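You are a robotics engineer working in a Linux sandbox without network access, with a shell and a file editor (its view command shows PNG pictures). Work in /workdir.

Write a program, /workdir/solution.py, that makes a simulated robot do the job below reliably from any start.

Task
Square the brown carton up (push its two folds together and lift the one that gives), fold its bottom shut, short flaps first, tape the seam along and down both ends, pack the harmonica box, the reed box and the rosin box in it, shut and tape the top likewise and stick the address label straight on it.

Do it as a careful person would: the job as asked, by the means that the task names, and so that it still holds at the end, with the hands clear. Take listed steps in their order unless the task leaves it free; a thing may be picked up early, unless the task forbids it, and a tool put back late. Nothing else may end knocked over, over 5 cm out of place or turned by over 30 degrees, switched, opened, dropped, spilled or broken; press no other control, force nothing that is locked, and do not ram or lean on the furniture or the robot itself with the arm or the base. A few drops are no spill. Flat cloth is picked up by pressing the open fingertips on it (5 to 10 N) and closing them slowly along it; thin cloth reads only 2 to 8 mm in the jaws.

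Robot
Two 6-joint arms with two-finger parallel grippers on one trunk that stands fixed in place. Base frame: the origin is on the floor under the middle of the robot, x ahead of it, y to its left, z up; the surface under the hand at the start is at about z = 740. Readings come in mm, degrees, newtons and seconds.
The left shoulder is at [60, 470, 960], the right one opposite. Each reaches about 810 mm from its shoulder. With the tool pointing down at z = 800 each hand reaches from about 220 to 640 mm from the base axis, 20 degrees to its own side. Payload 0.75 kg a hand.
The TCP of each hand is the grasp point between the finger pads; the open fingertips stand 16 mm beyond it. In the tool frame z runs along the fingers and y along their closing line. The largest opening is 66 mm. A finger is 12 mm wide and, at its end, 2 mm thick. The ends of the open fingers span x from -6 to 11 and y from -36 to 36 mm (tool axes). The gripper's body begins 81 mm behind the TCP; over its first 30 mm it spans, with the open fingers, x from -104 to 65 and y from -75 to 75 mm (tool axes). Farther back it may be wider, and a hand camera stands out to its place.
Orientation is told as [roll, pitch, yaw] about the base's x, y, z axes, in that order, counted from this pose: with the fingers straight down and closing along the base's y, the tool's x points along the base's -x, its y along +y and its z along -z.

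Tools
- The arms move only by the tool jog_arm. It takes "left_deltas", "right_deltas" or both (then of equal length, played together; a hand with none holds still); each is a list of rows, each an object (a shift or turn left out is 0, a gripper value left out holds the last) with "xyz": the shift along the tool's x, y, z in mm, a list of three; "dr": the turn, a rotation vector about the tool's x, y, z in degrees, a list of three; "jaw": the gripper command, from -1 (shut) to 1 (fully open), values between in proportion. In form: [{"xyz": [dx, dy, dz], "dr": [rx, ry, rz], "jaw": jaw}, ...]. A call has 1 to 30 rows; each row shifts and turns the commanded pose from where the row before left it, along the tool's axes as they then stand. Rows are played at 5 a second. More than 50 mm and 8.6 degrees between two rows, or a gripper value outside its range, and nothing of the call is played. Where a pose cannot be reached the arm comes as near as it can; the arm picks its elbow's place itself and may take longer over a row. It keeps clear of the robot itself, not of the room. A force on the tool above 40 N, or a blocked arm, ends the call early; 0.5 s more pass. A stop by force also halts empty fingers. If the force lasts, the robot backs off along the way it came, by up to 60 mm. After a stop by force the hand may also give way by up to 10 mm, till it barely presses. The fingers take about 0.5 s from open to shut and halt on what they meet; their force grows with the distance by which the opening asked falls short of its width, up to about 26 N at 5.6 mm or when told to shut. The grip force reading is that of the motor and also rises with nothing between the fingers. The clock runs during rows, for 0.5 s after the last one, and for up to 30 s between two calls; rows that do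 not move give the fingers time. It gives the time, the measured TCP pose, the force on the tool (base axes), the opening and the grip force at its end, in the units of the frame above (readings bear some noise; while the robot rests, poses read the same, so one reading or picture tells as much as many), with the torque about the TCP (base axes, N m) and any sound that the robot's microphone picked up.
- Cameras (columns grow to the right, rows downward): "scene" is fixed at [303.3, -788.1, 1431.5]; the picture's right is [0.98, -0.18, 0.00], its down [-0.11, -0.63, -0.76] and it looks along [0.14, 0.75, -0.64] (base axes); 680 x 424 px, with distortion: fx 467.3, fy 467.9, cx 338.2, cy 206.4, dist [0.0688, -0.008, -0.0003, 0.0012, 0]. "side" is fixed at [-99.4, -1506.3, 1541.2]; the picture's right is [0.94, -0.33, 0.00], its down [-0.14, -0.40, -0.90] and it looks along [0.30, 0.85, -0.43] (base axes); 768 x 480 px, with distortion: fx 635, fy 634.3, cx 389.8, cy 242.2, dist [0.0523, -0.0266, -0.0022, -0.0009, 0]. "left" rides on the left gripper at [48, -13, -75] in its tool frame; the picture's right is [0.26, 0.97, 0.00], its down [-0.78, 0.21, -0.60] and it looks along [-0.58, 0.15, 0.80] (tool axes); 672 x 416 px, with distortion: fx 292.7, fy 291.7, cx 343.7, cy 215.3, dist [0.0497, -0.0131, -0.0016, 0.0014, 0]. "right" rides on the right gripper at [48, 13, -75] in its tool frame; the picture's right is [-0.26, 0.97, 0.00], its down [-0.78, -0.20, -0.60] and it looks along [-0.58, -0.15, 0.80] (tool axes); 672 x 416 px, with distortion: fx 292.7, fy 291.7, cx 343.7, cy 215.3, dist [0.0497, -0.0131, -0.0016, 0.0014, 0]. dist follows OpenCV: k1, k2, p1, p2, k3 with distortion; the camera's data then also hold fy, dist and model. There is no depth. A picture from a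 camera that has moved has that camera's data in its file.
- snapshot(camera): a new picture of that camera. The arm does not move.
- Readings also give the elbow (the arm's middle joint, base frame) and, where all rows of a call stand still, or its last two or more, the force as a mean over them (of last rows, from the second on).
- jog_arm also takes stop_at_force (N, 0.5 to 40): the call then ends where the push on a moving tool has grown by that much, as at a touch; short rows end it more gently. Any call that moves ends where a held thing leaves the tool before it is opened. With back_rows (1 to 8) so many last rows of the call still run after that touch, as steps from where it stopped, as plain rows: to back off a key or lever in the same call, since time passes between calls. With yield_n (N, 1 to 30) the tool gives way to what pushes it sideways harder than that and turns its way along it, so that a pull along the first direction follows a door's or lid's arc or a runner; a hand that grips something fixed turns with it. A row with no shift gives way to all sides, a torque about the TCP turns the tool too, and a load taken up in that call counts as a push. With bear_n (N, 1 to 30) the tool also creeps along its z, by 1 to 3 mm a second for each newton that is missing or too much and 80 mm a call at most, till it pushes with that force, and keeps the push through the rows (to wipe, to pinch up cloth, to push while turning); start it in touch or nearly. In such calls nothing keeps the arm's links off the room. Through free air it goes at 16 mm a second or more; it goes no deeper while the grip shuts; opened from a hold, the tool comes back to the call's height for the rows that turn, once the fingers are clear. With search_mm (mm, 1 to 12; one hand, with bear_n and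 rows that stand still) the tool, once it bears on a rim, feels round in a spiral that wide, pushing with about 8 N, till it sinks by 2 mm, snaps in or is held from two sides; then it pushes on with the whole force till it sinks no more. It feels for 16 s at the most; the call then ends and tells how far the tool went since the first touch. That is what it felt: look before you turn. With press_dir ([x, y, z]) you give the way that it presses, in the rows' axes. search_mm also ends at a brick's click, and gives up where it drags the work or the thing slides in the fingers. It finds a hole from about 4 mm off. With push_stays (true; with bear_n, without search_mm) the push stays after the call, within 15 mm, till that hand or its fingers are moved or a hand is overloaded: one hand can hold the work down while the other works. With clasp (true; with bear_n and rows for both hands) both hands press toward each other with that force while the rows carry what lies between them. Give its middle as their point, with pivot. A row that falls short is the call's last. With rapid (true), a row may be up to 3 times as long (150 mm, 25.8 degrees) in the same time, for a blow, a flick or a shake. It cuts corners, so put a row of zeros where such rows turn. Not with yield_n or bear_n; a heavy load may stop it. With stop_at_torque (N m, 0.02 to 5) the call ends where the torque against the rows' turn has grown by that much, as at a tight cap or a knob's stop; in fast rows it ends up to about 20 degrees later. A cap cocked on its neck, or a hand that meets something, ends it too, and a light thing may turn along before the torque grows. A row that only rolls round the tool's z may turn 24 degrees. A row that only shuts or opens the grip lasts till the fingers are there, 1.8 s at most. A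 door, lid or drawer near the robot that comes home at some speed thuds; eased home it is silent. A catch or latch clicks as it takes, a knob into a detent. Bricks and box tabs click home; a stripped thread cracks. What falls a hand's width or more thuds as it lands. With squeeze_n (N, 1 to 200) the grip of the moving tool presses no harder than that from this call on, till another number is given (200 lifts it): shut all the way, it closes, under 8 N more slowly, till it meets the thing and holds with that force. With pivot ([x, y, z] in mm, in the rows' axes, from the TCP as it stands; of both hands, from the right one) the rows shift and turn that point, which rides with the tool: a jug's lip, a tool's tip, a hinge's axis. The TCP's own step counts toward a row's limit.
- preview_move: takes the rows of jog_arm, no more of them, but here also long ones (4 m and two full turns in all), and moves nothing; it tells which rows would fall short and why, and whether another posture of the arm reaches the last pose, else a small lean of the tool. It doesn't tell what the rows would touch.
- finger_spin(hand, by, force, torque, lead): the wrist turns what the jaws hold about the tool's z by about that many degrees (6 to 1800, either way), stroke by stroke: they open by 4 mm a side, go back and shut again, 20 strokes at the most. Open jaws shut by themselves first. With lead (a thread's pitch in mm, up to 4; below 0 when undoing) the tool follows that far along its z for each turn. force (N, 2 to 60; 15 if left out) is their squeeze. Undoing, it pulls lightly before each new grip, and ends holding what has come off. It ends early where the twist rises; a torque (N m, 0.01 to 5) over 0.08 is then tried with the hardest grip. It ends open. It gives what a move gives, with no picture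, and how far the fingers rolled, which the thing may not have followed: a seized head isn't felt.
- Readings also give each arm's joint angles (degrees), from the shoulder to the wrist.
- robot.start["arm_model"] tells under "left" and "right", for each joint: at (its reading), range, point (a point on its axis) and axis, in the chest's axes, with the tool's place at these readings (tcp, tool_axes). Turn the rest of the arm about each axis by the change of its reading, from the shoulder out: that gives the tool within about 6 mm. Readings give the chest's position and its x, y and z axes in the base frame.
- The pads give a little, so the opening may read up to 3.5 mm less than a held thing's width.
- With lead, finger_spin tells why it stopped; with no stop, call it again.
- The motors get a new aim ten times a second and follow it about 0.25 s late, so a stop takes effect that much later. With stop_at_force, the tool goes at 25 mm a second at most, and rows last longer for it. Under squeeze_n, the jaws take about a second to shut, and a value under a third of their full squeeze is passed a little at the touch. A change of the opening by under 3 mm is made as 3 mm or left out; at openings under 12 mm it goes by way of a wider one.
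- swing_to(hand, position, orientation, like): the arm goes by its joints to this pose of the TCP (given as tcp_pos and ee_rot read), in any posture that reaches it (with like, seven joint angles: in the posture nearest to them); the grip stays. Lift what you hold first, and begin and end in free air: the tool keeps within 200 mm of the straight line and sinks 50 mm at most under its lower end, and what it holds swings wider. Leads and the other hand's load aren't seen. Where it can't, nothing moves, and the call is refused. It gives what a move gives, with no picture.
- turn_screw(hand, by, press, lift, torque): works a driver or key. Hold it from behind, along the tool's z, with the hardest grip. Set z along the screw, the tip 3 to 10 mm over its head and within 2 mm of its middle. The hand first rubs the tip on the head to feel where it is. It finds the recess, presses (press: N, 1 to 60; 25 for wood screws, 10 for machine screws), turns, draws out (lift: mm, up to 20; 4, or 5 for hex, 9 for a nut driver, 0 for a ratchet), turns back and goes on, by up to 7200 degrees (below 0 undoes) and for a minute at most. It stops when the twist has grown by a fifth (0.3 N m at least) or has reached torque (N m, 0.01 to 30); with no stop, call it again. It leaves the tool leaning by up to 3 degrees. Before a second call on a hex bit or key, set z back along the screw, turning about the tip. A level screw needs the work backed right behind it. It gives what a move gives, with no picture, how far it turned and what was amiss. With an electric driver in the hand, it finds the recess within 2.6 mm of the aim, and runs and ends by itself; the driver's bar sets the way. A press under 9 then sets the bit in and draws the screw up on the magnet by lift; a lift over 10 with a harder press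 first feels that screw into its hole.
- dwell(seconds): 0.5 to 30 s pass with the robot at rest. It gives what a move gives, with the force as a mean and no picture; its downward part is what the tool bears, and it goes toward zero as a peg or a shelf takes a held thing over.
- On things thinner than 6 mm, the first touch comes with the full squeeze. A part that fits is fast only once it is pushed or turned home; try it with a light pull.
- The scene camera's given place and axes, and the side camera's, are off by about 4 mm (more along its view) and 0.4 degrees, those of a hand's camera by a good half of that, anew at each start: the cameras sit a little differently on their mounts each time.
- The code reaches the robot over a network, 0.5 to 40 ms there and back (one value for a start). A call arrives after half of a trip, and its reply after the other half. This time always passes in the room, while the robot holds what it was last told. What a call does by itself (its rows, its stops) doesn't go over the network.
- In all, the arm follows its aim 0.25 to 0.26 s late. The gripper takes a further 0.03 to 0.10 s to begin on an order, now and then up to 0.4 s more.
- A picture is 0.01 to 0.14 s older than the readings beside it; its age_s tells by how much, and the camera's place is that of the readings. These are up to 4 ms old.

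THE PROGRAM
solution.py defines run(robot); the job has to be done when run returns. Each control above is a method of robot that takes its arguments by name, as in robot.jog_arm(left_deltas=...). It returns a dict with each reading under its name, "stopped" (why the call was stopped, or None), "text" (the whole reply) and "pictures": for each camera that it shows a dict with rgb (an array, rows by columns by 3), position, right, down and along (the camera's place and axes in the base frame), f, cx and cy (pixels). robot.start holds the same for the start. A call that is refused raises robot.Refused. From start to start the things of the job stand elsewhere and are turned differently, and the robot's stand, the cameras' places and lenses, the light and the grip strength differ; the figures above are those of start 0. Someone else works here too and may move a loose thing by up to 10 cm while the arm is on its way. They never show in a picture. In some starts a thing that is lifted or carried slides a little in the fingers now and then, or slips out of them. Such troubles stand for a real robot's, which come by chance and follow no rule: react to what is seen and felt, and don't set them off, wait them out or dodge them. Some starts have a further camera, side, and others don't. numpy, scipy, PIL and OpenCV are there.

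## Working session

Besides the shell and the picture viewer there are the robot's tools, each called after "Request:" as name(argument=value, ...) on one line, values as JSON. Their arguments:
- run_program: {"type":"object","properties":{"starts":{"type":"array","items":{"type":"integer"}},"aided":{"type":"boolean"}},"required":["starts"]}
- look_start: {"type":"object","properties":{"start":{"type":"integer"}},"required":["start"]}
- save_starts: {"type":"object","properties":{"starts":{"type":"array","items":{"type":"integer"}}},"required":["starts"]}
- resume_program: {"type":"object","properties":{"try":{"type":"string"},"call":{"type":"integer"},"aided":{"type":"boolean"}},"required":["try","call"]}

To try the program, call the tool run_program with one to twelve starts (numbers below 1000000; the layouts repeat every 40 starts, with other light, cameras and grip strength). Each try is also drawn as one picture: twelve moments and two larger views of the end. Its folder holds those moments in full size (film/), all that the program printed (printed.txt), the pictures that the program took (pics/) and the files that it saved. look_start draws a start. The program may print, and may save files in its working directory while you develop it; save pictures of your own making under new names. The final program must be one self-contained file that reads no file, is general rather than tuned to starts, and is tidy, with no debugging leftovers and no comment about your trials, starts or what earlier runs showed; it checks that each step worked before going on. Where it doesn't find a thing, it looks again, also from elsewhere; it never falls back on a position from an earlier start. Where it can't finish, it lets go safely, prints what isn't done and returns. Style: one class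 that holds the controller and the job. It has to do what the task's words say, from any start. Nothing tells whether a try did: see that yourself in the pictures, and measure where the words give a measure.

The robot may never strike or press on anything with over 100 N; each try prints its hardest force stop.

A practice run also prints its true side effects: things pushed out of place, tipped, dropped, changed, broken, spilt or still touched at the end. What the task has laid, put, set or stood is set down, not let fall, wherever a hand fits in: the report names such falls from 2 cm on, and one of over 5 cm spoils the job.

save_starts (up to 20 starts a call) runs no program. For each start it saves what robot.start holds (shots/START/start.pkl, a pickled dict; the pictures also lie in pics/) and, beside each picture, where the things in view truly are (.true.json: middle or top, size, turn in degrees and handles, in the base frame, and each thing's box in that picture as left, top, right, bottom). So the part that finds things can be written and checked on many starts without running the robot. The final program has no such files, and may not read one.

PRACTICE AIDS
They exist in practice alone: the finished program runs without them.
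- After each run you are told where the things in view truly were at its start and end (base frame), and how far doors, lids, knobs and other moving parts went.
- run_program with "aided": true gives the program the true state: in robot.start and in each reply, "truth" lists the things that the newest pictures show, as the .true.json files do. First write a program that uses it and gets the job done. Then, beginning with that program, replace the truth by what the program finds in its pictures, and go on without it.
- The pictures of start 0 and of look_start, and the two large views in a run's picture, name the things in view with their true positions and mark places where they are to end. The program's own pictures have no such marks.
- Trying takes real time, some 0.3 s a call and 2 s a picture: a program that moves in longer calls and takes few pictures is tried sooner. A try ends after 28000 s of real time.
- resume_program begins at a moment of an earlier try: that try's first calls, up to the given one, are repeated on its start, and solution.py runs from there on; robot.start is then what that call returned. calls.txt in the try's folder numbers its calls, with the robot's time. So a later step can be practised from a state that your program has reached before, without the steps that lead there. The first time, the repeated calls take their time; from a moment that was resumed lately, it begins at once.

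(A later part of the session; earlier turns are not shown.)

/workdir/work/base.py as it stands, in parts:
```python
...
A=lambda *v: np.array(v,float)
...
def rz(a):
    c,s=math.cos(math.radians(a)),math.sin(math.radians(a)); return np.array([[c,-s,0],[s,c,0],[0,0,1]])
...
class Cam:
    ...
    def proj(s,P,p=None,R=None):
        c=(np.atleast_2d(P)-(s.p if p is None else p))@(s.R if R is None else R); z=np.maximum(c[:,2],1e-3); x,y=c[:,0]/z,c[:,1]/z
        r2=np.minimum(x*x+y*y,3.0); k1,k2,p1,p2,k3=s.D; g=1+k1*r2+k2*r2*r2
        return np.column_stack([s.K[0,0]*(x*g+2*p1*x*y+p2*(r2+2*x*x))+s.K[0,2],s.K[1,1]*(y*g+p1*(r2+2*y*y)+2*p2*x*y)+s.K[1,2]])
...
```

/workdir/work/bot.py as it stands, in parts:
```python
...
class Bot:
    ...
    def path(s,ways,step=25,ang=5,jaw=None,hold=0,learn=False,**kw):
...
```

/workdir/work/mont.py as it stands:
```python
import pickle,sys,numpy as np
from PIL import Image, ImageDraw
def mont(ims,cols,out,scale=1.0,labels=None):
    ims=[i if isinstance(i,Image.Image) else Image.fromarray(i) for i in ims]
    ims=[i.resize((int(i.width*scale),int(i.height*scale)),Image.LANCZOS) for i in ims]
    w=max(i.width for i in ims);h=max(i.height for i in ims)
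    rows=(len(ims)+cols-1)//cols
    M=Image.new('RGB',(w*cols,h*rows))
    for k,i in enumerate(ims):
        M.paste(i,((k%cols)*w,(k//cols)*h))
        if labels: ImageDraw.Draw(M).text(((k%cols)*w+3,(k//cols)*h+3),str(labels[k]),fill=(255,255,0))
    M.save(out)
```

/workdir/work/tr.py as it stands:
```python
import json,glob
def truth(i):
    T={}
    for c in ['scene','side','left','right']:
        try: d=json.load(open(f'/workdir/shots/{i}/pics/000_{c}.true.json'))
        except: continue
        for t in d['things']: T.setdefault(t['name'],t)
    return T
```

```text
truly, at the start (base frame, mm): brown carton middle [386.0, -160.0, 742.0], turned -60.0 degrees; harmonica box middle [518.0, 321.0, 755.0], turned -6.0 degrees; brown carton inside top [348.0, -182.0, 828.0], turned -60.0 degrees; reed box middle [389.0, 234.0, 753.0], turned 76.0 degrees; rosin box middle [447.0, 55.0, 754.0], turned -171.0 degrees; address label middle [564.0, 144.0, 815.0], turned -83.0 degrees; brown carton left bottom flap middle [291.0, -175.0, 749.0], turned to 0.0 degrees (shut 90.0, open 0.0); brown carton left wall middle [368.0, -129.0, 749.0], turned to 2.0 degrees (shut 90.0, open 0.0); brown carton front bottom flap middle [305.0, -207.0, 742.0], turned to 0.0 degrees (shut 90.0, open 0.0); brown carton left top flap middle [446.0, -84.0, 749.0], turned to 0.0 degrees (shut 90.0, open 0.0); brown carton front top flap middle [467.0, -112.0, 742.0], turned to 0.0 degrees (shut 90.0, open 0.0); brown carton back bottom flap middle [391.0, -354.0, 752.0], turned to 0.0 degrees (shut 90.0, open 0.0); brown carton back wall middle [472.0, -306.0, 752.0], turned to 178.0 degrees (shut 90.0, open 0.0); brown carton right bottom flap middle [412.0, -382.0, 745.0], turned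 to -0.0 degrees (shut 90.0, open 0.0); brown carton right wall middle [490.0, -337.0, 745.0], turned to 2.0 degrees (shut 90.0, open 0.0); brown carton back top flap middle [553.0, -259.0, 752.0], turned to 0.0 degrees (shut 90.0, open 0.0)
truly, at the end (base frame, mm): harmonica box middle [518.0, 321.0, 755.0], turned -6.0 degrees; brown carton inside top [348.0, -182.0, 828.0], turned -60.0 degrees; reed box middle [389.0, 234.0, 753.0], turned 76.0 degrees; rosin box middle [447.0, 55.0, 754.0], turned -171.0 degrees; address label middle [564.0, 144.0, 815.0], turned -83.0 degrees; blue tape gun middle [447.0, -537.0, 769.0], turned 7.0 degrees; brown carton back bottom flap middle [391.0, -354.0, 752.0], turned to 0.0 degrees (shut 90.0, open 0.0); brown carton right bottom flap middle [412.0, -382.0, 745.0], turned to -0.0 degrees (shut 90.0, open 0.0); brown carton back wall middle [472.0, -306.0, 752.0], turned to 178.0 degrees (shut 90.0, open 0.0); brown carton right wall middle [490.0, -337.0, 745.0], turned to 2.0 degrees (shut 90.0, open 0.0); brown carton front bottom flap middle [305.0, -207.0, 742.0], turned to 0.0 degrees (shut 90.0, open 0.0)
truly, parts that move: brown carton left bottom flap turns from 90 (shut) to 0 (open) degrees: 0 at the start, 0 to 0 on the way, 0 at the end; brown carton left wall turns from 90 (shut) to 0 (open) degrees: 2 at the start, 2 to 2 on the way, 2 at the end; brown carton front bottom flap turns from 90 (shut) to 0 (open) degrees: 0 at the start, 0 to 0 on the way, 0 at the end; brown carton left top flap turns from 90 (shut) to 0 (open) degrees: 0 at the start, 0 to 0 on the way, 0 at the end; brown carton front top flap turns from 90 (shut) to 0 (open) degrees: 0 at the start, 0 to 0 on the way, 0 at the end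; brown carton back bottom flap turns from 90 (shut) to 0 (open) degrees: 0 at the start, 0 to 0 on the way, 0 at the end; brown carton back wall turns from 90 (shut) to 0 (open) degrees: 178 at the start, 178 to 178 on the way, 178 at the end; brown carton right bottom flap turns from 90 (shut) to 0 (open) degrees: -0 at the start, -0 to -0 on the way, -0 at the end

start 60: the program ran to its end; ended at 108 s after 41 calls; force stops 0; side effects: none; picture: runs/055_start60/film.png
truly, at the start (base frame, mm): brown carton middle [394.0, -150.0, 742.0], turned -72.0 degrees; harmonica box middle [299.0, 81.0, 755.0], turned -7.0 degrees; brown carton inside top [352.0, -163.0, 828.0], turned -72.0 degrees; reed box middle [608.0, -93.0, 753.0], turned 114.0 degrees; rosin box middle [458.0, 267.0, 754.0], turned 168.0 degrees; address label middle [458.0, 72.0, 815.0], turned -76.0 degrees; label feeder middle [483.0, 79.0, 777.0], turned -76.0 degrees; brown carton front bottom flap middle [305.0, -178.0, 742.0], turned to 0.0 degrees (shut 90.0, open 0.0); brown carton left bottom flap middle [298.0, -144.0, 749.0], turned to 0.0 degrees (shut 90.0, open 0.0); brown carton back bottom flap middle [356.0, -340.0, 752.0], turned to 0.0 degrees (shut 90.0, open 0.0); brown carton left wall middle [384.0, -117.0, 749.0], turned to 2.0 degrees (shut 90.0, open 0.0); brown carton back wall middle [446.0, -312.0, 752.0], turned to 178.0 degrees (shut 90.0, open 0.0); brown carton right bottom flap middle [371.0, -373.0, 745.0], turned to -0.0 degrees (shut 90.0, open 0.0); brown carton right wall middle [456.0, -346.0, 745.0], turned to 2.0 degrees (shut 90.0, open 0.0); brown carton front top flap middle [484.0, -122.0, 742.0], turned to 0.0 degrees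 (shut 90.0, open 0.0); brown carton left top flap middle [470.0, -89.0, 749.0], turned to 0.0 degrees (shut 90.0, open 0.0)
truly, at the end (base frame, mm): brown carton middle [394.0, -150.0, 742.0], turned -72.0 degrees; harmonica box middle [299.0, 81.0, 755.0], turned -7.0 degrees; brown carton inside top [352.0, -163.0, 828.0], turned -72.0 degrees; reed box middle [608.0, -93.0, 753.0], turned 114.0 degrees; rosin box middle [458.0, 267.0, 754.0], turned 168.0 degrees; address label middle [458.0, 72.0, 815.0], turned -76.0 degrees; brown carton right bottom flap middle [371.0, -373.0, 745.0], turned to -0.0 degrees (shut 90.0, open 0.0); brown carton back bottom flap middle [356.0, -340.0, 752.0], turned to 0.0 degrees (shut 90.0, open 0.0); blue tape gun middle [496.0, -550.0, 769.0], turned 30.0 degrees; brown carton right wall middle [456.0, -346.0, 745.0], turned to 2.0 degrees (shut 90.0, open 0.0); brown carton back wall middle [446.0, -312.0, 752.0], turned to 178.0 degrees (shut 90.0, open 0.0); brown carton right top flap middle [542.0, -318.0, 745.0], turned to -0.0 degrees (shut 90.0, open 0.0); brown carton back top flap middle [535.0, -284.0, 752.0], turned to 0.0 degrees (shut 90.0, open 0.0)
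truly, parts that move: brown carton front bottom flap turns from 90 (shut) to 0 (open) degrees: 0 at the start, 0 to 0 on the way, 0 at the end; brown carton left bottom flap turns from 90 (shut) to 0 (open) degrees: 0 at the start, 0 to 0 on the way, 0 at the end; brown carton back bottom flap turns from 90 (shut) to 0 (open) degrees: 0 at the start, 0 to 0 on the way, 0 at the end; brown carton left wall turns from 90 (shut) to 0 (open) degrees: 2 at the start, 2 to 2 on the way, 2 at the end; brown carton back wall turns from 90 (shut) to 0 (open) degrees: 178 at the start, 178 to 178 on the way, 178 at the end; brown carton right bottom flap turns from 90 (shut) to 0 (open) degrees: -0 at the start, -0 to -0 on the way, -0 at the end; brown carton right wall turns from 90 (shut) to 0 (open) degrees: 2 at the start, 2 to 2 on the way, 2 at the end; brown carton front top flap turns from 90 (shut) to 0 (open) degrees: 0 at the start, 0 to 0 on the way, 0 at the end

start 61: the program ran to its end; ended at 107 s after 41 calls; force stops 0; side effects: none; picture: runs/055_start61/film.png
truly, at the start (base frame, mm): brown carton middle [336.0, -215.0, 742.0], turned -77.0 degrees; harmonica box middle [221.0, 56.0, 755.0], turned -92.0 degrees; brown carton inside top [293.0, -225.0, 828.0], turned -77.0 degrees; reed box middle [308.0, 21.0, 753.0], turned -102.0 degrees; rosin box middle [284.0, 197.0, 754.0], turned 144.0 degrees; address label middle [541.0, -42.0, 815.0], turned -87.0 degrees; brown carton back wall middle [375.0, -381.0, 752.0], turned to 178.0 degrees (shut 90.0, open 0.0); brown carton back top flap middle [466.0, -359.0, 752.0], turned to 0.0 degrees (shut 90.0, open 0.0); brown carton right wall middle [383.0, -415.0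, 745.0], turned to 2.0 degrees (shut 90.0, open 0.0); brown carton right top flap middle [471.0, -394.0, 745.0], turned to -0.0 degrees (shut 90.0, open 0.0); brown carton back bottom flap middle [284.0, -402.0, 752.0], turned to 0.0 degrees (shut 90.0, open 0.0); brown carton right bottom flap middle [296.0, -435.0, 745.0], turned to -0.0 degrees (shut 90.0, open 0.0); blue tape gun middle [419.0, -596.0, 769.0], turned 8.0 degrees; brown carton front top flap middle [428.0, -194.0, 742.0], turned to 0.0 degrees (shut 90.0, open 0.0); brown carton left wall middle [328.0, -181.0, 749.0], turned to 2.0 degrees (shut 90.0, open 0.0); brown carton left top flap middle [416.0, -160.0, 749.0], turned to 0.0 degrees (shut 90.0, open 0.0)
truly, at the end (base frame, mm): brown carton middle [336.0, -215.0, 742.0], turned -77.0 degrees; harmonica box middle [221.0, 56.0, 755.0], turned -92.0 degrees; brown carton inside top [293.0, -225.0, 828.0], turned -77.0 degrees; reed box middle [308.0, 21.0, 753.0], turned -102.0 degrees; rosin box middle [284.0, 197.0, 754.0], turned 144.0 degrees; address label middle [541.0, -42.0, 815.0], turned -87.0 degrees; brown carton right bottom flap middle [296.0, -435.0, 745.0], turned to -0.0 degrees (shut 90.0, open 0.0); brown carton back bottom flap middle [284.0, -402.0, 752.0], turned to 0.0 degrees (shut 90.0, open 0.0); brown carton back wall middle [375.0, -381.0, 752.0], turned to 178.0 degrees (shut 90.0, open 0.0); brown carton right wall middle [383.0, -415.0, 745.0], turned to 2.0 degrees (shut 90.0, open 0.0); blue tape gun middle [419.0, -596.0, 769.0], turned 8.0 degrees; brown carton right top flap middle [471.0, -394.0, 745.0], turned to -0.0 degrees (shut 90.0, open 0.0); brown carton back top flap middle [466.0, -359.0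, 752.0], turned to 0.0 degrees (shut 90.0, open 0.0); brown carton front bottom flap middle [245.0, -237.0, 742.0], turned to 0.0 degrees (shut 90.0, open 0.0)
truly, parts that move: brown carton back wall turns from 90 (shut) to 0 (open) degrees: 178 at the start, 178 to 178 on the way, 178 at the end; brown carton back top flap turns from 90 (shut) to 0 (open) degrees: 0 at the start, 0 to 0 on the way, 0 at the end; brown carton right wall turns from 90 (shut) to 0 (open) degrees: 2 at the start, 2 to 2 on the way, 2 at the end; brown carton right top flap turns from 90 (shut) to 0 (open) degrees: -0 at the start, -0 to -0 on the way, -0 at the end; brown carton back bottom flap turns from 90 (shut) to 0 (open) degrees: 0 at the start, 0 to 0 on the way, 0 at the end; brown carton right bottom flap turns from 90 (shut) to 0 (open) degrees: -0 at the start, -0 to -0 on the way, -0 at the end; brown carton front top flap turns from 90 (shut) to 0 (open) degrees: 0 at the start, 0 to 0 on the way, 0 at the end; brown carton left wall turns from 90 (shut) to 0 (open) degrees: 2 at the start, 2 to 2 on the way, 2 at the end

start 65: the program ran to its end; ended at 108 s after 41 calls; force stops 0; side effects: none; picture: runs/055_start65/film.png
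truly, at the start (base frame, mm): brown carton middle [376.0, -179.0, 742.0], turned -92.0 degrees; harmonica box middle [299.0, 127.0, 755.0], turned 42.0 degrees; brown carton inside top [332.0, -177.0, 828.0], turned -92.0 degrees; reed box middle [388.0, 274.0, 753.0], turned -95.0 degrees; rosin box middle [302.0, 17.0, 754.0], turned 106.0 degrees; address label middle [453.0, 75.0, 815.0], turned -98.0 degrees; brown carton left wall middle [378.0, -144.0, 749.0], turned to 2.0 degrees (shut 90.0, open 0.0); brown carton left top flap middle [468.0, -147.0, 749.0], turned to 0.0 degrees (shut 90.0, open 0.0); brown carton left bottom flap middle [288.0, -140.0, 749.0], turned to 0.0 degrees (shut 90.0, open 0.0); brown carton front top flap middle [470.0, -182.0, 742.0], turned to 0.0 degrees (shut 90.0, open 0.0); brown carton front bottom flap middle [283.0, -175.0, 742.0], turned to 0.0 degrees (shut 90.0, open 0.0); brown carton back wall middle [370.0, -348.0, 752.0], turned to 178.0 degrees (shut 90.0, open 0.0); label feeder middle [479.0, 71.0, 777.0], turned -98.0 degrees; brown carton back top flap middle [464.0, -352.0, 752.0], turned to 0.0 degrees (shut 90.0, open 0.0); brown carton back bottom flap middle [276.0, -345.0, 752.0], turned to 0.0 degrees (shut 90.0, open 0.0); brown carton right wall middle [369.0, -384.0, 745.0], turned to 2.0 degrees (shut 90.0, open 0.0)
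truly, at the end (base frame, mm): brown carton middle [376.0, -179.0, 742.0], turned -92.0 degrees; harmonica box middle [299.0, 127.0, 755.0], turned 42.0 degrees; brown carton inside top [332.0, -177.0, 828.0], turned -92.0 degrees; reed box middle [388.0, 274.0, 753.0], turned -95.0 degrees; rosin box middle [302.0, 17.0, 754.0], turned 106.0 degrees; address label middle [453.0, 75.0, 815.0], turned -98.0 degrees; brown carton right wall middle [369.0, -384.0, 745.0], turned to 2.0 degrees (shut 90.0, open 0.0); blue tape gun middle [413.0, -613.0, 769.0], turned 10.0 degrees; brown carton back wall middle [370.0, -348.0, 752.0], turned to 178.0 degrees (shut 90.0, open 0.0); brown carton right bottom flap middle [279.0, -380.0, 745.0], turned to -0.0 degrees (shut 90.0, open 0.0); brown carton back bottom flap middle [276.0, -345.0, 752.0], turned to 0.0 degrees (shut 90.0, open 0.0); brown carton right top flap middle [458.0, -387.0, 745.0], turned to -0.0 degrees (shut 90.0, open 0.0); brown carton back top flap middle [464.0, -352.0, 752.0], turned to 0.0 degrees (shut 90.0, open 0.0)
truly, parts that move: brown carton left wall turns from 90 (shut) to 0 (open) degrees: 2 at the start, 2 to 2 on the way, 2 at the end; brown carton left top flap turns from 90 (shut) to 0 (open) degrees: 0 at the start, 0 to 0 on the way, 0 at the end; brown carton left bottom flap turns from 90 (shut) to 0 (open) degrees: 0 at the start, 0 to 0 on the way, 0 at the end; brown carton front top flap turns from 90 (shut) to 0 (open) degrees: 0 at the start, 0 to 0 on the way, 0 at the end; brown carton front bottom flap turns from 90 (shut) to 0 (open) degrees: 0 at the start, 0 to 0 on the way, 0 at the end; brown carton back wall turns from 90 (shut) to 0 (open) degrees: 178 at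 the start, 178 to 178 on the way, 178 at the end; brown carton back top flap turns from 90 (shut) to 0 (open) degrees: 0 at the start, 0 to 0 on the way, 0 at the end; brown carton back bottom flap turns from 90 (shut) to 0 (open) degrees: 0 at the start, 0 to 0 on the way, 0 at the end

start 76: the program ran to its end; ended at 108 s after 41 calls; force stops 0; side effects: none; picture: runs/055_start76/film.png
truly, at the start (base frame, mm): brown carton middle [462.0, -110.0, 742.0], turned -108.0 degrees; harmonica box middle [302.0, 166.0, 755.0], turned 29.0 degrees; brown carton inside top [419.0, -97.0, 828.0], turned -108.0 degrees; reed box middle [261.0, 1.0, 753.0], turned 15.0 degrees; rosin box middle [426.0, 201.0, 754.0], turned 4.0 degrees; address label middle [538.0, 112.0, 815.0], turned -96.0 degrees; brown carton left bottom flap middle [386.0, -49.0, 749.0], turned to 0.0 degrees (shut 90.0, open 0.0); label feeder middle [564.0, 109.0, 777.0], turned -96.0 degrees; brown carton back bottom flap middle [321.0, -244.0, 752.0], turned to 0.0 degrees (shut 90.0, open 0.0); brown carton front bottom flap middle [372.0, -82.0, 742.0], turned to 0.0 degrees (shut 90.0, open 0.0); brown carton right bottom flap middle [314.0, -278.0, 745.0], turned to -0.0 degrees (shut 90.0, open 0.0); brown carton back wall middle [410.0, -272.0, 752.0], turned to 178.0 degrees (shut 90.0, open 0.0); brown carton left wall middle [472.0, -77.0, 749.0], turned to 2.0 degrees (shut 90.0, open 0.0); brown carton right wall middle [399.0, -306.0, 745.0], turned to 2.0 degrees (shut 90.0, open 0.0); brown carton back top flap middle [499.0, -300.0, 752.0], turned to 0.0 degrees (shut 90.0, open 0.0); brown carton front top flap middle [551.0, -138.0, 742.0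], turned to 0.0 degrees (shut 90.0, open 0.0)
truly, at the end (base frame, mm): brown carton middle [462.0, -110.0, 742.0], turned -108.0 degrees; harmonica box middle [302.0, 166.0, 755.0], turned 29.0 degrees; brown carton inside top [419.0, -97.0, 828.0], turned -108.0 degrees; reed box middle [261.0, 1.0, 753.0], turned 15.0 degrees; rosin box middle [426.0, 201.0, 754.0], turned 4.0 degrees; address label middle [538.0, 112.0, 815.0], turned -96.0 degrees; blue tape gun middle [429.0, -561.0, 769.0], turned -10.0 degrees; brown carton right wall middle [399.0, -306.0, 745.0], turned to 2.0 degrees (shut 90.0, open 0.0); brown carton right bottom flap middle [314.0, -278.0, 745.0], turned to -0.0 degrees (shut 90.0, open 0.0); brown carton back wall middle [410.0, -272.0, 752.0], turned to 178.0 degrees (shut 90.0, open 0.0); brown carton right top flap middle [485.0, -333.0, 745.0], turned to -0.0 degrees (shut 90.0, open 0.0); brown carton back bottom flap middle [321.0, -244.0, 752.0], turned to 0.0 degrees (shut 90.0, open 0.0); brown carton back top flap middle [499.0, -300.0, 752.0], turned to 0.0 degrees (shut 90.0, open 0.0)
truly, parts that move: brown carton left bottom flap turns from 90 (shut) to 0 (open) degrees: 0 at the start, 0 to 0 on the way, 0 at the end; brown carton back bottom flap turns from 90 (shut) to 0 (open) degrees: 0 at the start, 0 to 0 on the way, 0 at the end; brown carton front bottom flap turns from 90 (shut) to 0 (open) degrees: 0 at the start, 0 to 0 on the way, 0 at the end; brown carton right bottom flap turns from 90 (shut) to 0 (open) degrees: -0 at the start, -0 to -0 on the way, -0 at the end; brown carton back wall turns from 90 (shut) to 0 (open) degrees: 178 at the start, 178 to 178 on the way, 178 at the end; brown carton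 left wall turns from 90 (shut) to 0 (open) degrees: 2 at the start, 2 to 2 on the way, 2 at the end; brown carton right wall turns from 90 (shut) to 0 (open) degrees: 2 at the start, 2 to 2 on the way, 2 at the end; brown carton back top flap turns from 90 (shut) to 0 (open) degrees: 0 at the start, 0 to 0 on the way, 0 at the end

start 79: the program ran to its end; ended at 108 s after 41 calls; force stops 0; side effects: none; picture: runs/055_start79/film.png
truly, at the start (base frame, mm): brown carton middle [455.0, -216.0, 742.0], turned -172.0 degrees; harmonica box middle [336.0, 187.0, 755.0], turned -108.0 degrees; brown carton inside top [449.0, -172.0, 828.0], turned -172.0 degrees; reed box middle [233.0, 4.0, 753.0], turned 94.0 degrees; rosin box middle [426.0, 149.0, 754.0], turned -77.0 degrees; address label middle [470.0, 20.0, 815.0], turned -90.0 degrees; brown carton left top flap middle [503.0, -300.0, 749.0], turned to 0.0 degrees (shut 90.0, open 0.0); brown carton front top flap middle [468.0, -309.0, 742.0], turned to 0.0 degrees (shut 90.0, open 0.0); brown carton left wall middle [490.0, -211.0, 749.0], turned to 2.0 degrees (shut 90.0, open 0.0); brown carton back top flap middle [300.0, -333.0, 752.0], turned to 0.0 degrees (shut 90.0, open 0.0); brown carton back wall middle [287.0, -240.0, 752.0], turned to 178.0 degrees (shut 90.0, open 0.0); brown carton left bottom flap middle [478.0, -122.0, 749.0], turned to 0.0 degrees (shut 90.0, open 0.0); brown carton front bottom flap middle [442.0, -123.0, 742.0], turned to 0.0 degrees (shut 90.0, open 0.0); brown carton right top flap middle [265.0, -334.0, 745.0], turned to -0.0 degrees (shut 90.0, open 0.0); brown carton back bottom flap middle [274.0, -147.0, 752.0], turned to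 0.0 degrees (shut 90.0, open 0.0); label feeder middle [496.0, 20.0, 777.0], turned -90.0 degrees
truly, at the end (base frame, mm): brown carton middle [455.0, -216.0, 742.0], turned -172.0 degrees; harmonica box middle [336.0, 187.0, 755.0], turned -108.0 degrees; brown carton inside top [449.0, -172.0, 828.0], turned -172.0 degrees; reed box middle [233.0, 4.0, 753.0], turned 94.0 degrees; rosin box middle [426.0, 149.0, 754.0], turned -77.0 degrees; address label middle [470.0, 20.0, 815.0], turned -90.0 degrees; blue tape gun middle [364.0, -636.0, 769.0], turned 10.0 degrees; brown carton back top flap middle [300.0, -333.0, 752.0], turned to 0.0 degrees (shut 90.0, open 0.0); brown carton right top flap middle [265.0, -334.0, 745.0], turned to -0.0 degrees (shut 90.0, open 0.0); brown carton front top flap middle [468.0, -309.0, 742.0], turned to 0.0 degrees (shut 90.0, open 0.0); brown carton left top flap middle [503.0, -300.0, 749.0], turned to 0.0 degrees (shut 90.0, open 0.0); brown carton back wall middle [287.0, -240.0, 752.0], turned to 178.0 degrees (shut 90.0, open 0.0)
truly, parts that move: brown carton left top flap turns from 90 (shut) to 0 (open) degrees: 0 at the start, 0 to 0 on the way, 0 at the end; brown carton front top flap turns from 90 (shut) to 0 (open) degrees: 0 at the start, 0 to 0 on the way, 0 at the end; brown carton left wall turns from 90 (shut) to 0 (open) degrees: 2 at the start, 2 to 2 on the way, 2 at the end; brown carton back top flap turns from 90 (shut) to 0 (open) degrees: 0 at the start, 0 to 0 on the way, 0 at the end; brown carton back wall turns from 90 (shut) to 0 (open) degrees: 178 at the start, 178 to 178 on the way, 178 at the end; brown carton left bottom flap turns from 90 (shut) to 0 (open) degrees: 0 at the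 start, 0 to 0 on the way, 0 at the end; brown carton front bottom flap turns from 90 (shut) to 0 (open) degrees: 0 at the start, 0 to 0 on the way, 0 at the end; brown carton right top flap turns from 90 (shut) to 0 (open) degrees: -0 at the start, -0 to -0 on the way, -0 at the end
```

```bash
cd /workdir
python3 - <<'E'
import sys,pickle; sys.path.insert(0,'/workdir/work')
from mont import *
D,T=pickle.load(open('runs/055_start60/survey.pkl','rb'))
mont([d[1]['rgb'] for d in D],4,'work/c1.png',0.62,[d[0]+str(i) for i,d in enumerate(D)])
for k,t in T.items():
    if 'flap' not in k and 'wall' not in k: print(k,t['centre'] if 'centre' in t else t,t.get('size'),t.get('yaw'))
E
```

```text
brown carton [394.0, -150.0, 742.0] [240.0, 101.0, 4.0] -72.0
harmonica box [299.0, 81.0, 755.0] [115.0, 40.0, 30.0] -7.0
inside {'name': 'brown carton inside', 'top': [352.0, -163.0, 828.0], 'size': [228.0, 158.0], 'yaw': -72.0} [228.0, 158.0] -72.0
reed box [608.0, -93.0, 753.0] [85.0, 52.0, 26.0] 114.0
rosin box [458.0, 267.0, 754.0] [55.0, 45.0, 28.0] 168.0
address label [458.0, 72.0, 815.0] [76.0, 114.0, 0.0] -76.0
label feeder [483.0, 79.0, 777.0] [120.0, 118.0, 75.0] -76.0
blue tape gun [496.0, -550.0, 769.0] [307.0, 125.0, 58.0] 30.0
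disc case [811.0, 249.0, 756.0] [142.0, 125.0, 10.0] -93.0
```

View /workdir/work/c1.png

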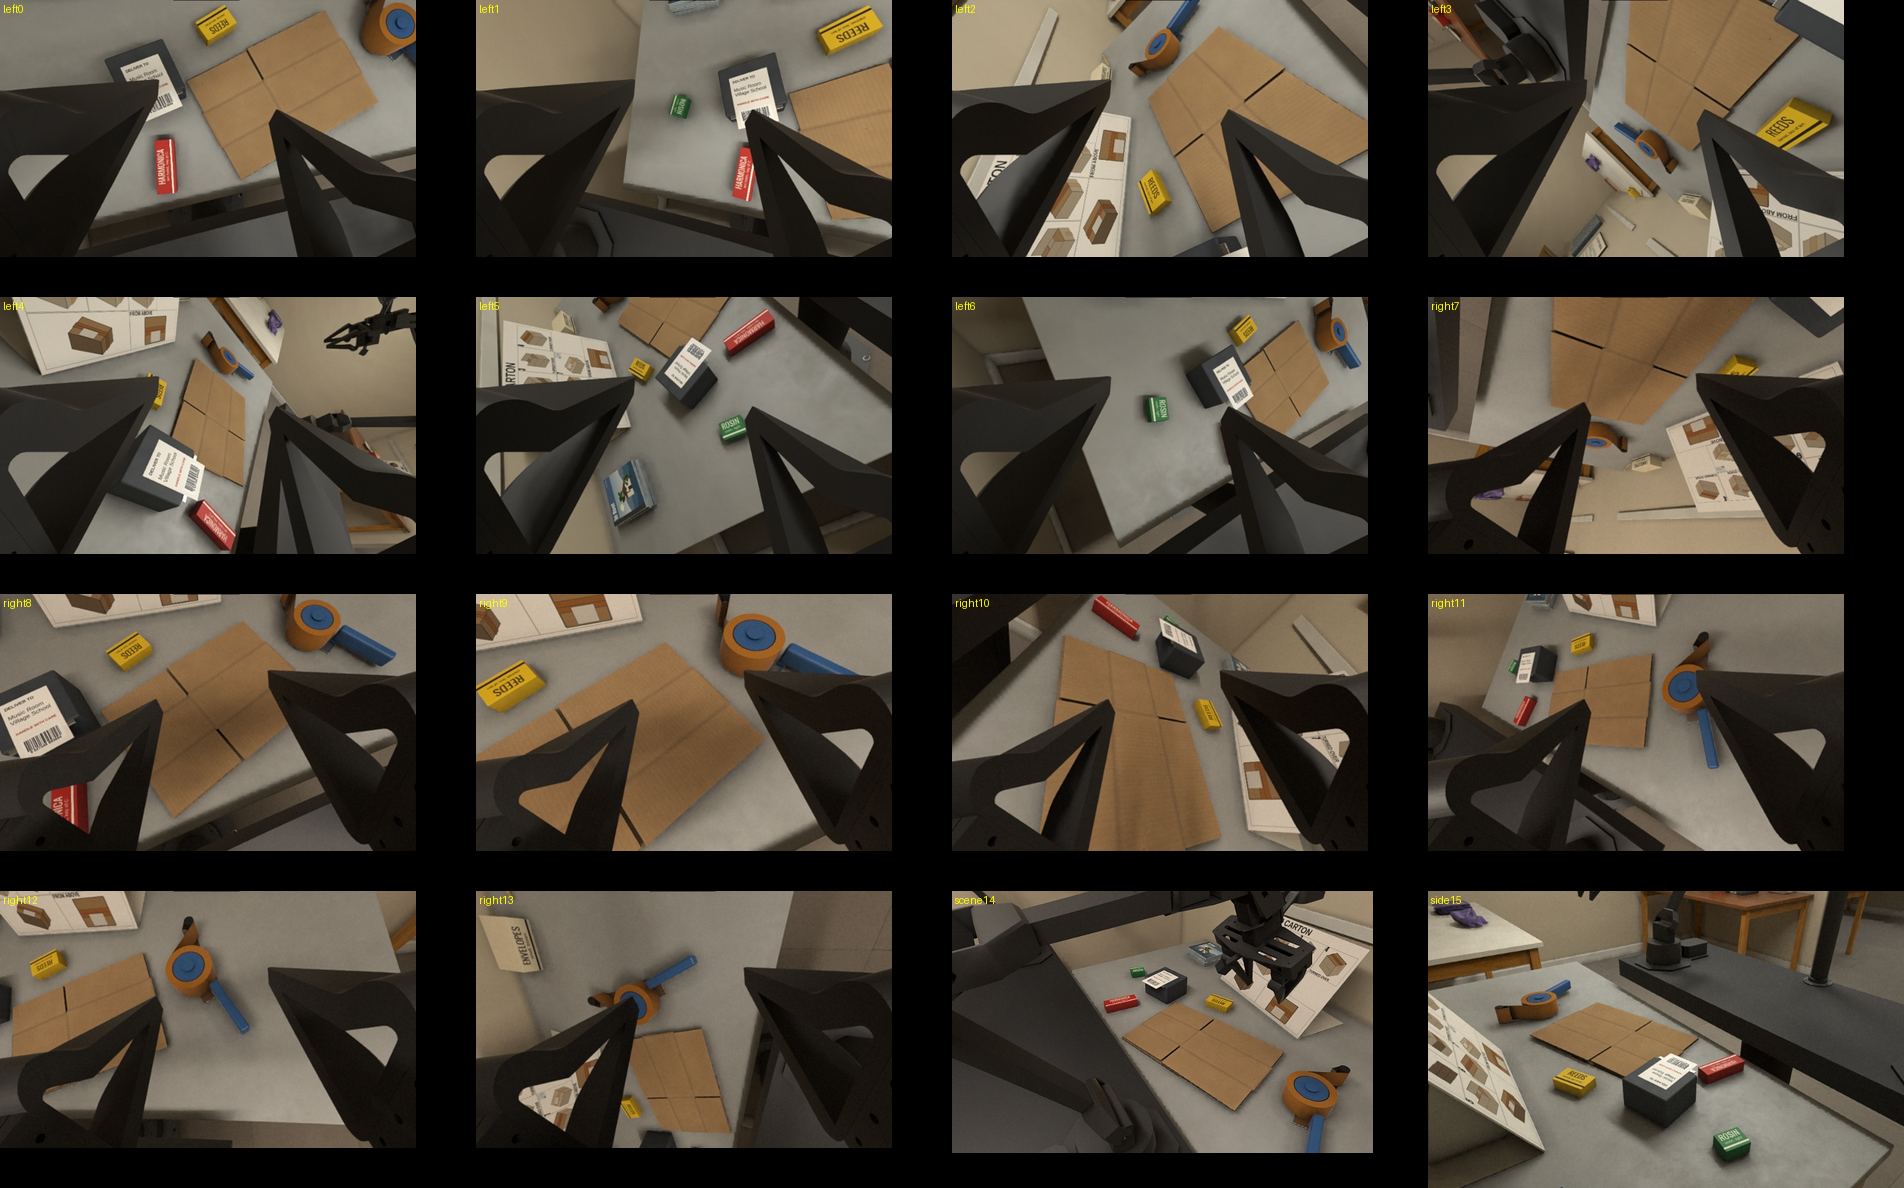

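```bash
cd /workdir; python3 - <<'E'
import sys,pickle,glob,json; sys.path.insert(0,'/workdir/work')
from tr import truth
from base import *
np.set_printoptions(suppress=True,precision=2,linewidth=200)
T={}
for i in (1,12,15,18,27,28):
    t=truth(i); c=A(*t['brown carton']['centre'])
    for k,v in t.items():
        if 'centre' in v and k.startswith('brown'): T.setdefault(k,(A(*v['centre'])-c*[1,1,0],v['size']))
for k,v in T.items(): print(k,*v)
st={}
for r in sorted(glob.glob('runs/055_*')):
    D,T=pickle.load(open(r+'/survey.pkl','rb')); t0=truth(int(r.split('start')[1])%40); T={**t0,**T}
    for camn in ('left','right','scene'):
        cs=[Cam(p) for c,p,q in D if c==camn]
        def col(P):
            o=[]
            for c in cs:
                uv=c.proj(P); H,W=c.rgb.shape[:2]; ok=(uv>0).all(1)&(uv<(W-1,H-1)).all(1)&(((P-c.p)@c.R)[:,2]>50)
                v=c.rgb[uv[ok,1].astype(int),uv[ok,0].astype(int)].astype(float); o+=list(v[v.max(1)>60])
            return np.array(o)
        tab=col(np.array([(x,y,740) for x in range(300,600,20) for y in (-700,-680,330,350,0,200)])); w=np.median(tab,0)
        line='%s %-5s tab %s'%(r[-2:],camn,w.astype(int))
        for n,k in (('harmonica box','h'),('reed box','re'),('rosin box','ro'),('address label','lab'),('blue tape gun','hub'),('brown carton','c')):
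            t=T[n]; o=A(*t['centre'])+[0,0,t['size'][2]/2]; R=rz(t['yaw'])
            if k=='hub': o=o+R@A(38,9.5,-5)
            if k=='c': o=o+R@A(85,0,8)
            v=col(np.array([o+R@A(x,y,0) for x in np.linspace(-15,15,5) for y in np.linspace(-10,10,5)]))
            if len(v): m=np.median(v,0)/w; line+=' %s%s'%(k,(m*100).astype(int))
        dk=np.percentile(np.concatenate([c.rgb[330:,:120].reshape(-1,3).max(1) for c in cs]),[50,75]) if camn!='scene' else ''
        print(line,dk)
E
```

```text
Traceback (most recent call last):
  File "<stdin>", line 9, in <module>
KeyError: 'size'
```

```bash
cd /workdir; cat > /tmp/s.py <<'E'
import sys,pickle,glob,json; sys.path.insert(0,'/workdir/work')
from tr import truth
from base import *
np.set_printoptions(suppress=True,precision=2,linewidth=200)
T={}
for i in (1,12,15,18,27,28):
    t=truth(i); c=A(*t['brown carton']['centre'])
    for k,v in t.items():
        if 'centre' in v and k.startswith('brown'): T.setdefault(k,(A(*v['centre'])-c*[1,1,0],v))
for k,v in T.items(): print(k,v[0],{a:b for a,b in v[1].items() if a in('size','foot_top_z','point','axis')})
print(T['brown carton back top flap'][1])
for r in sorted(glob.glob('runs/055_*'))[::2]:
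    D,T=pickle.load(open(r+'/survey.pkl','rb')); t0=truth(int(r.split('start')[1])%40); T={**t0,**T}
    for camn in ('left','right','scene'):
        cs=[Cam(p) for c,p,q in D if c==camn]
        def col(P):
            o=[]
            for c in cs:
                uv=c.proj(P); H,W=c.rgb.shape[:2]; ok=(uv>0).all(1)&(uv<(W-1,H-1)).all(1)&(((P-c.p)@c.R)[:,2]>50)
                v=c.rgb[uv[ok,1].astype(int),uv[ok,0].astype(int)].astype(float); o+=list(v[v.max(1)>60])
            return np.array(o)
        tab=col(np.array([(x,y,740) for x in range(300,600,20) for y in (-700,-680,330,350,0,200)])); w=np.median(tab,0)
        line='%s %-5s tab %s'%(r[-2:],camn,w.astype(int))
        for n,k in (('harmonica box','h'),('reed box','re'),('rosin box','ro'),('address label','lab'),('blue tape gun','hub'),('brown carton','c')):
            t=T[n]; o=A(*t['centre'])+[0,0,t['size'][2]/2]; R=rz(t['yaw'])
            if k=='hub': o=o+R@A(38,9.5,-5)
            if k=='c': o=o+R@A(85,0,8)
            v=col(np.array([o+R@A(x,y,0) for x in np.linspace(-15,15,5) for y in np.linspace(-10,10,5)]))
            if len(v): m=np.median(v,0)/w; line+=' %s%s'%(k,(m*100).astype(int))
        dk=np.percentile(np.concatenate([c.rgb[330:,:120].reshape(-1,3).max(1) for c in cs]),[50,75]) if camn!='scene' else ''
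        print(line,dk)
E
python3 /tmp/s.py
```

```text
brown carton [  0.   0. 742.] {'size': [240.0, 101.0, 4.0], 'foot_top_z': [740.0, 743.0]}
brown carton back wall [   0. -170.  752.] {'axis': [-1.0, 0.0, 0.0]}
brown carton back top flap [  94. -170.  752.] {'axis': [0.0, 1.0, 0.0]}
brown carton front top flap [ 94.   0. 742.] {'axis': [0.0, -1.0, 0.0]}
brown carton left wall [  0.  35. 749.] {'axis': [-1.0, 0.0, 0.0]}
brown carton left top flap [ 90.  35. 749.] {'axis': [0.0, 1.0, -0.03]}
brown carton back bottom flap [ -94. -170.  752.] {'axis': [0.0, -1.0, 0.0]}
brown carton front bottom flap [-94.   0. 742.] {'axis': [0.0, 1.0, 0.0]}
brown carton left bottom flap [-90.  35. 749.] {'axis': [0.0, -1.0, 0.03]}
brown carton right bottom flap [ -90. -205.  745.] {'axis': [0.0, 1.0, -0.03]}
brown carton right wall [   0. -205.  745.] {'axis': [-1.0, 0.0, 0.0]}
brown carton right top flap [  90. -205.  745.] {'axis': [0.0, -1.0, 0.03]}
{'name': 'brown carton back top flap', 'centre': [484.0, -335.0, 752.0], 'handles': [[519.0, -335.0, 752.0]], 'moves': 'turns', 'axis': [0.0, 1.0, 0.0], 'pivot': [441.0, -335.0, 752.0], 'now': 0.0, 'shut_open': [90.0, 0.0], 'box': [386, 173, 499, 220]}
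40 left  tab [126 116  99] h[138  71  68] re[155 137  57] ro[ 84 112  90] lab[161 163 166] hub[83 59 29] c[119 100  73] [23. 31.]
40 right tab [141 120  98] h[100  97 100] re[105 112 115] ro[ 95 110 111] lab[143 156 167] hub[ 36  65 110] c[100  87  66] [118. 138.]
40 scene tab [130 116  86] h[130  64  68] re[136 121  43] ro[ 74 112 101] hub[ 36  67 130] c[110  93  81] 
46 left  tab [131 121 111] h[125  80  77] re[119 100  35] ro[65 90 71] lab[156 157 157] hub[126 112  99] c[107  87  63] [20. 31.]
46 right tab [139 125 113] h[87 83 77] re[89 84 65] ro[69 64 56] lab[108 100  98] hub[ 42  68 106] c[106  87  64] [ 41. 108.]
46 scene tab [108  99  89] h[127  80  77] re[134 118  31] ro[84 95 87] lab[111 108 107] hub[ 37  69 114] c[112  91  66] 
50 left  tab [153 145 124] h[135  81  78] re[107  87  21] ro[77 98 80] lab[154 151 154] hub[ 63  63 100] c[101  81  59] [21. 28.]
50 right tab [144 137 117] h[119  39  33] re[139 135 138] ro[81 83 82] lab[141 141 146] hub[34 55 85] c[92 72 52] [ 75. 144.]
50 scene tab [147 141 123] h[130  70  69] re[113  92  30] ro[63 85 63] lab[162 160 164] hub[44 65 99] c[96 76 55] 
59 left  tab [154 142 122] h[109  50  45] re[112  96  31] ro[73 97 77] lab[148 148 148] hub[ 87  73 100] c[105  85  61] [26. 34.]
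59 right tab [131 120 103] h[83 26 21] re[108  90  45] ro[80 93 86] lab[145 145 147] hub[35 58 94] c[103  81  59] [ 58. 167.]
59 scene tab [134 123 108] h[129  66  58] re[132 109  27] ro[45 45 47] lab[165 166 166] hub[34 58 94] c[104  85  61] 
61 left  tab [143 130 125] h[116  60  54] re[144 130  49] ro[ 72 100  77] lab[158 163 153] hub[115  94 104] c[115  98  67] [24. 32.]
61 right tab [149 136 122] h[97 46 39] re[127 111  30] ro[30 65 36] lab[153 155 154] hub[37 62 95] c[95 77 54] [ 45. 122.]
61 scene tab [136 128 110] h[109  50  43] lab[165 164 165] hub[ 38  65 106] c[112  91  66] 
76 left  tab [118 111  99] h[145 103 104] re[151 140  66] ro[ 77 118  89] lab[162 169 173] hub[76 80 93] c[121 104  78] [21. 30.]
76 right tab [149 134 115] h[100 103 104] re[103 105 103] ro[93 95 95] lab[128 120 117] hub[36 60 95] c[98 80 58] [130. 166.]
76 scene tab [142 126 108] h[147  78  73] re[50 51 52] ro[ 66 106  78] lab[160 164 165] hub[ 40  67 108] 
```

```bash
cd /workdir; python3 - <<'E'
import sys,pickle,glob,json; sys.path.insert(0,'/workdir/work')
from tr import truth
from base import *
print(truth(5)['carton leaflet'])
for r in sorted(glob.glob('runs/055_*')):
    D,T=pickle.load(open(r+'/survey.pkl','rb'))
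    if 'carton leaflet' in T: print(r[-2:],{k:v for k,v in T['carton leaflet'].items() if k not in('name','box')})
from mont import *
D,T=pickle.load(open('runs/055_start60/survey.pkl','rb'))
I=[Image.fromarray(D[k][1]['rgb']).crop(b).resize((720,540),Image.LANCZOS) for k,b in ((12,(200,20,440,200)),(9,(360,0,672,234)),(15,(0,130,320,370)),(11,(280,40,560,250)))]
mont(I,2,'work/c1.png')
E
```

```text
{'name': 'carton leaflet', 'centre': [700.0, -280.0, 873.0], 'size': [420.0, 193.0, 265.0], 'yaw': -101.0, 'tilt': 0, 'foot_top_z': [740.0, 1005.0], 'box': [92, 54, 240, 319]}
```

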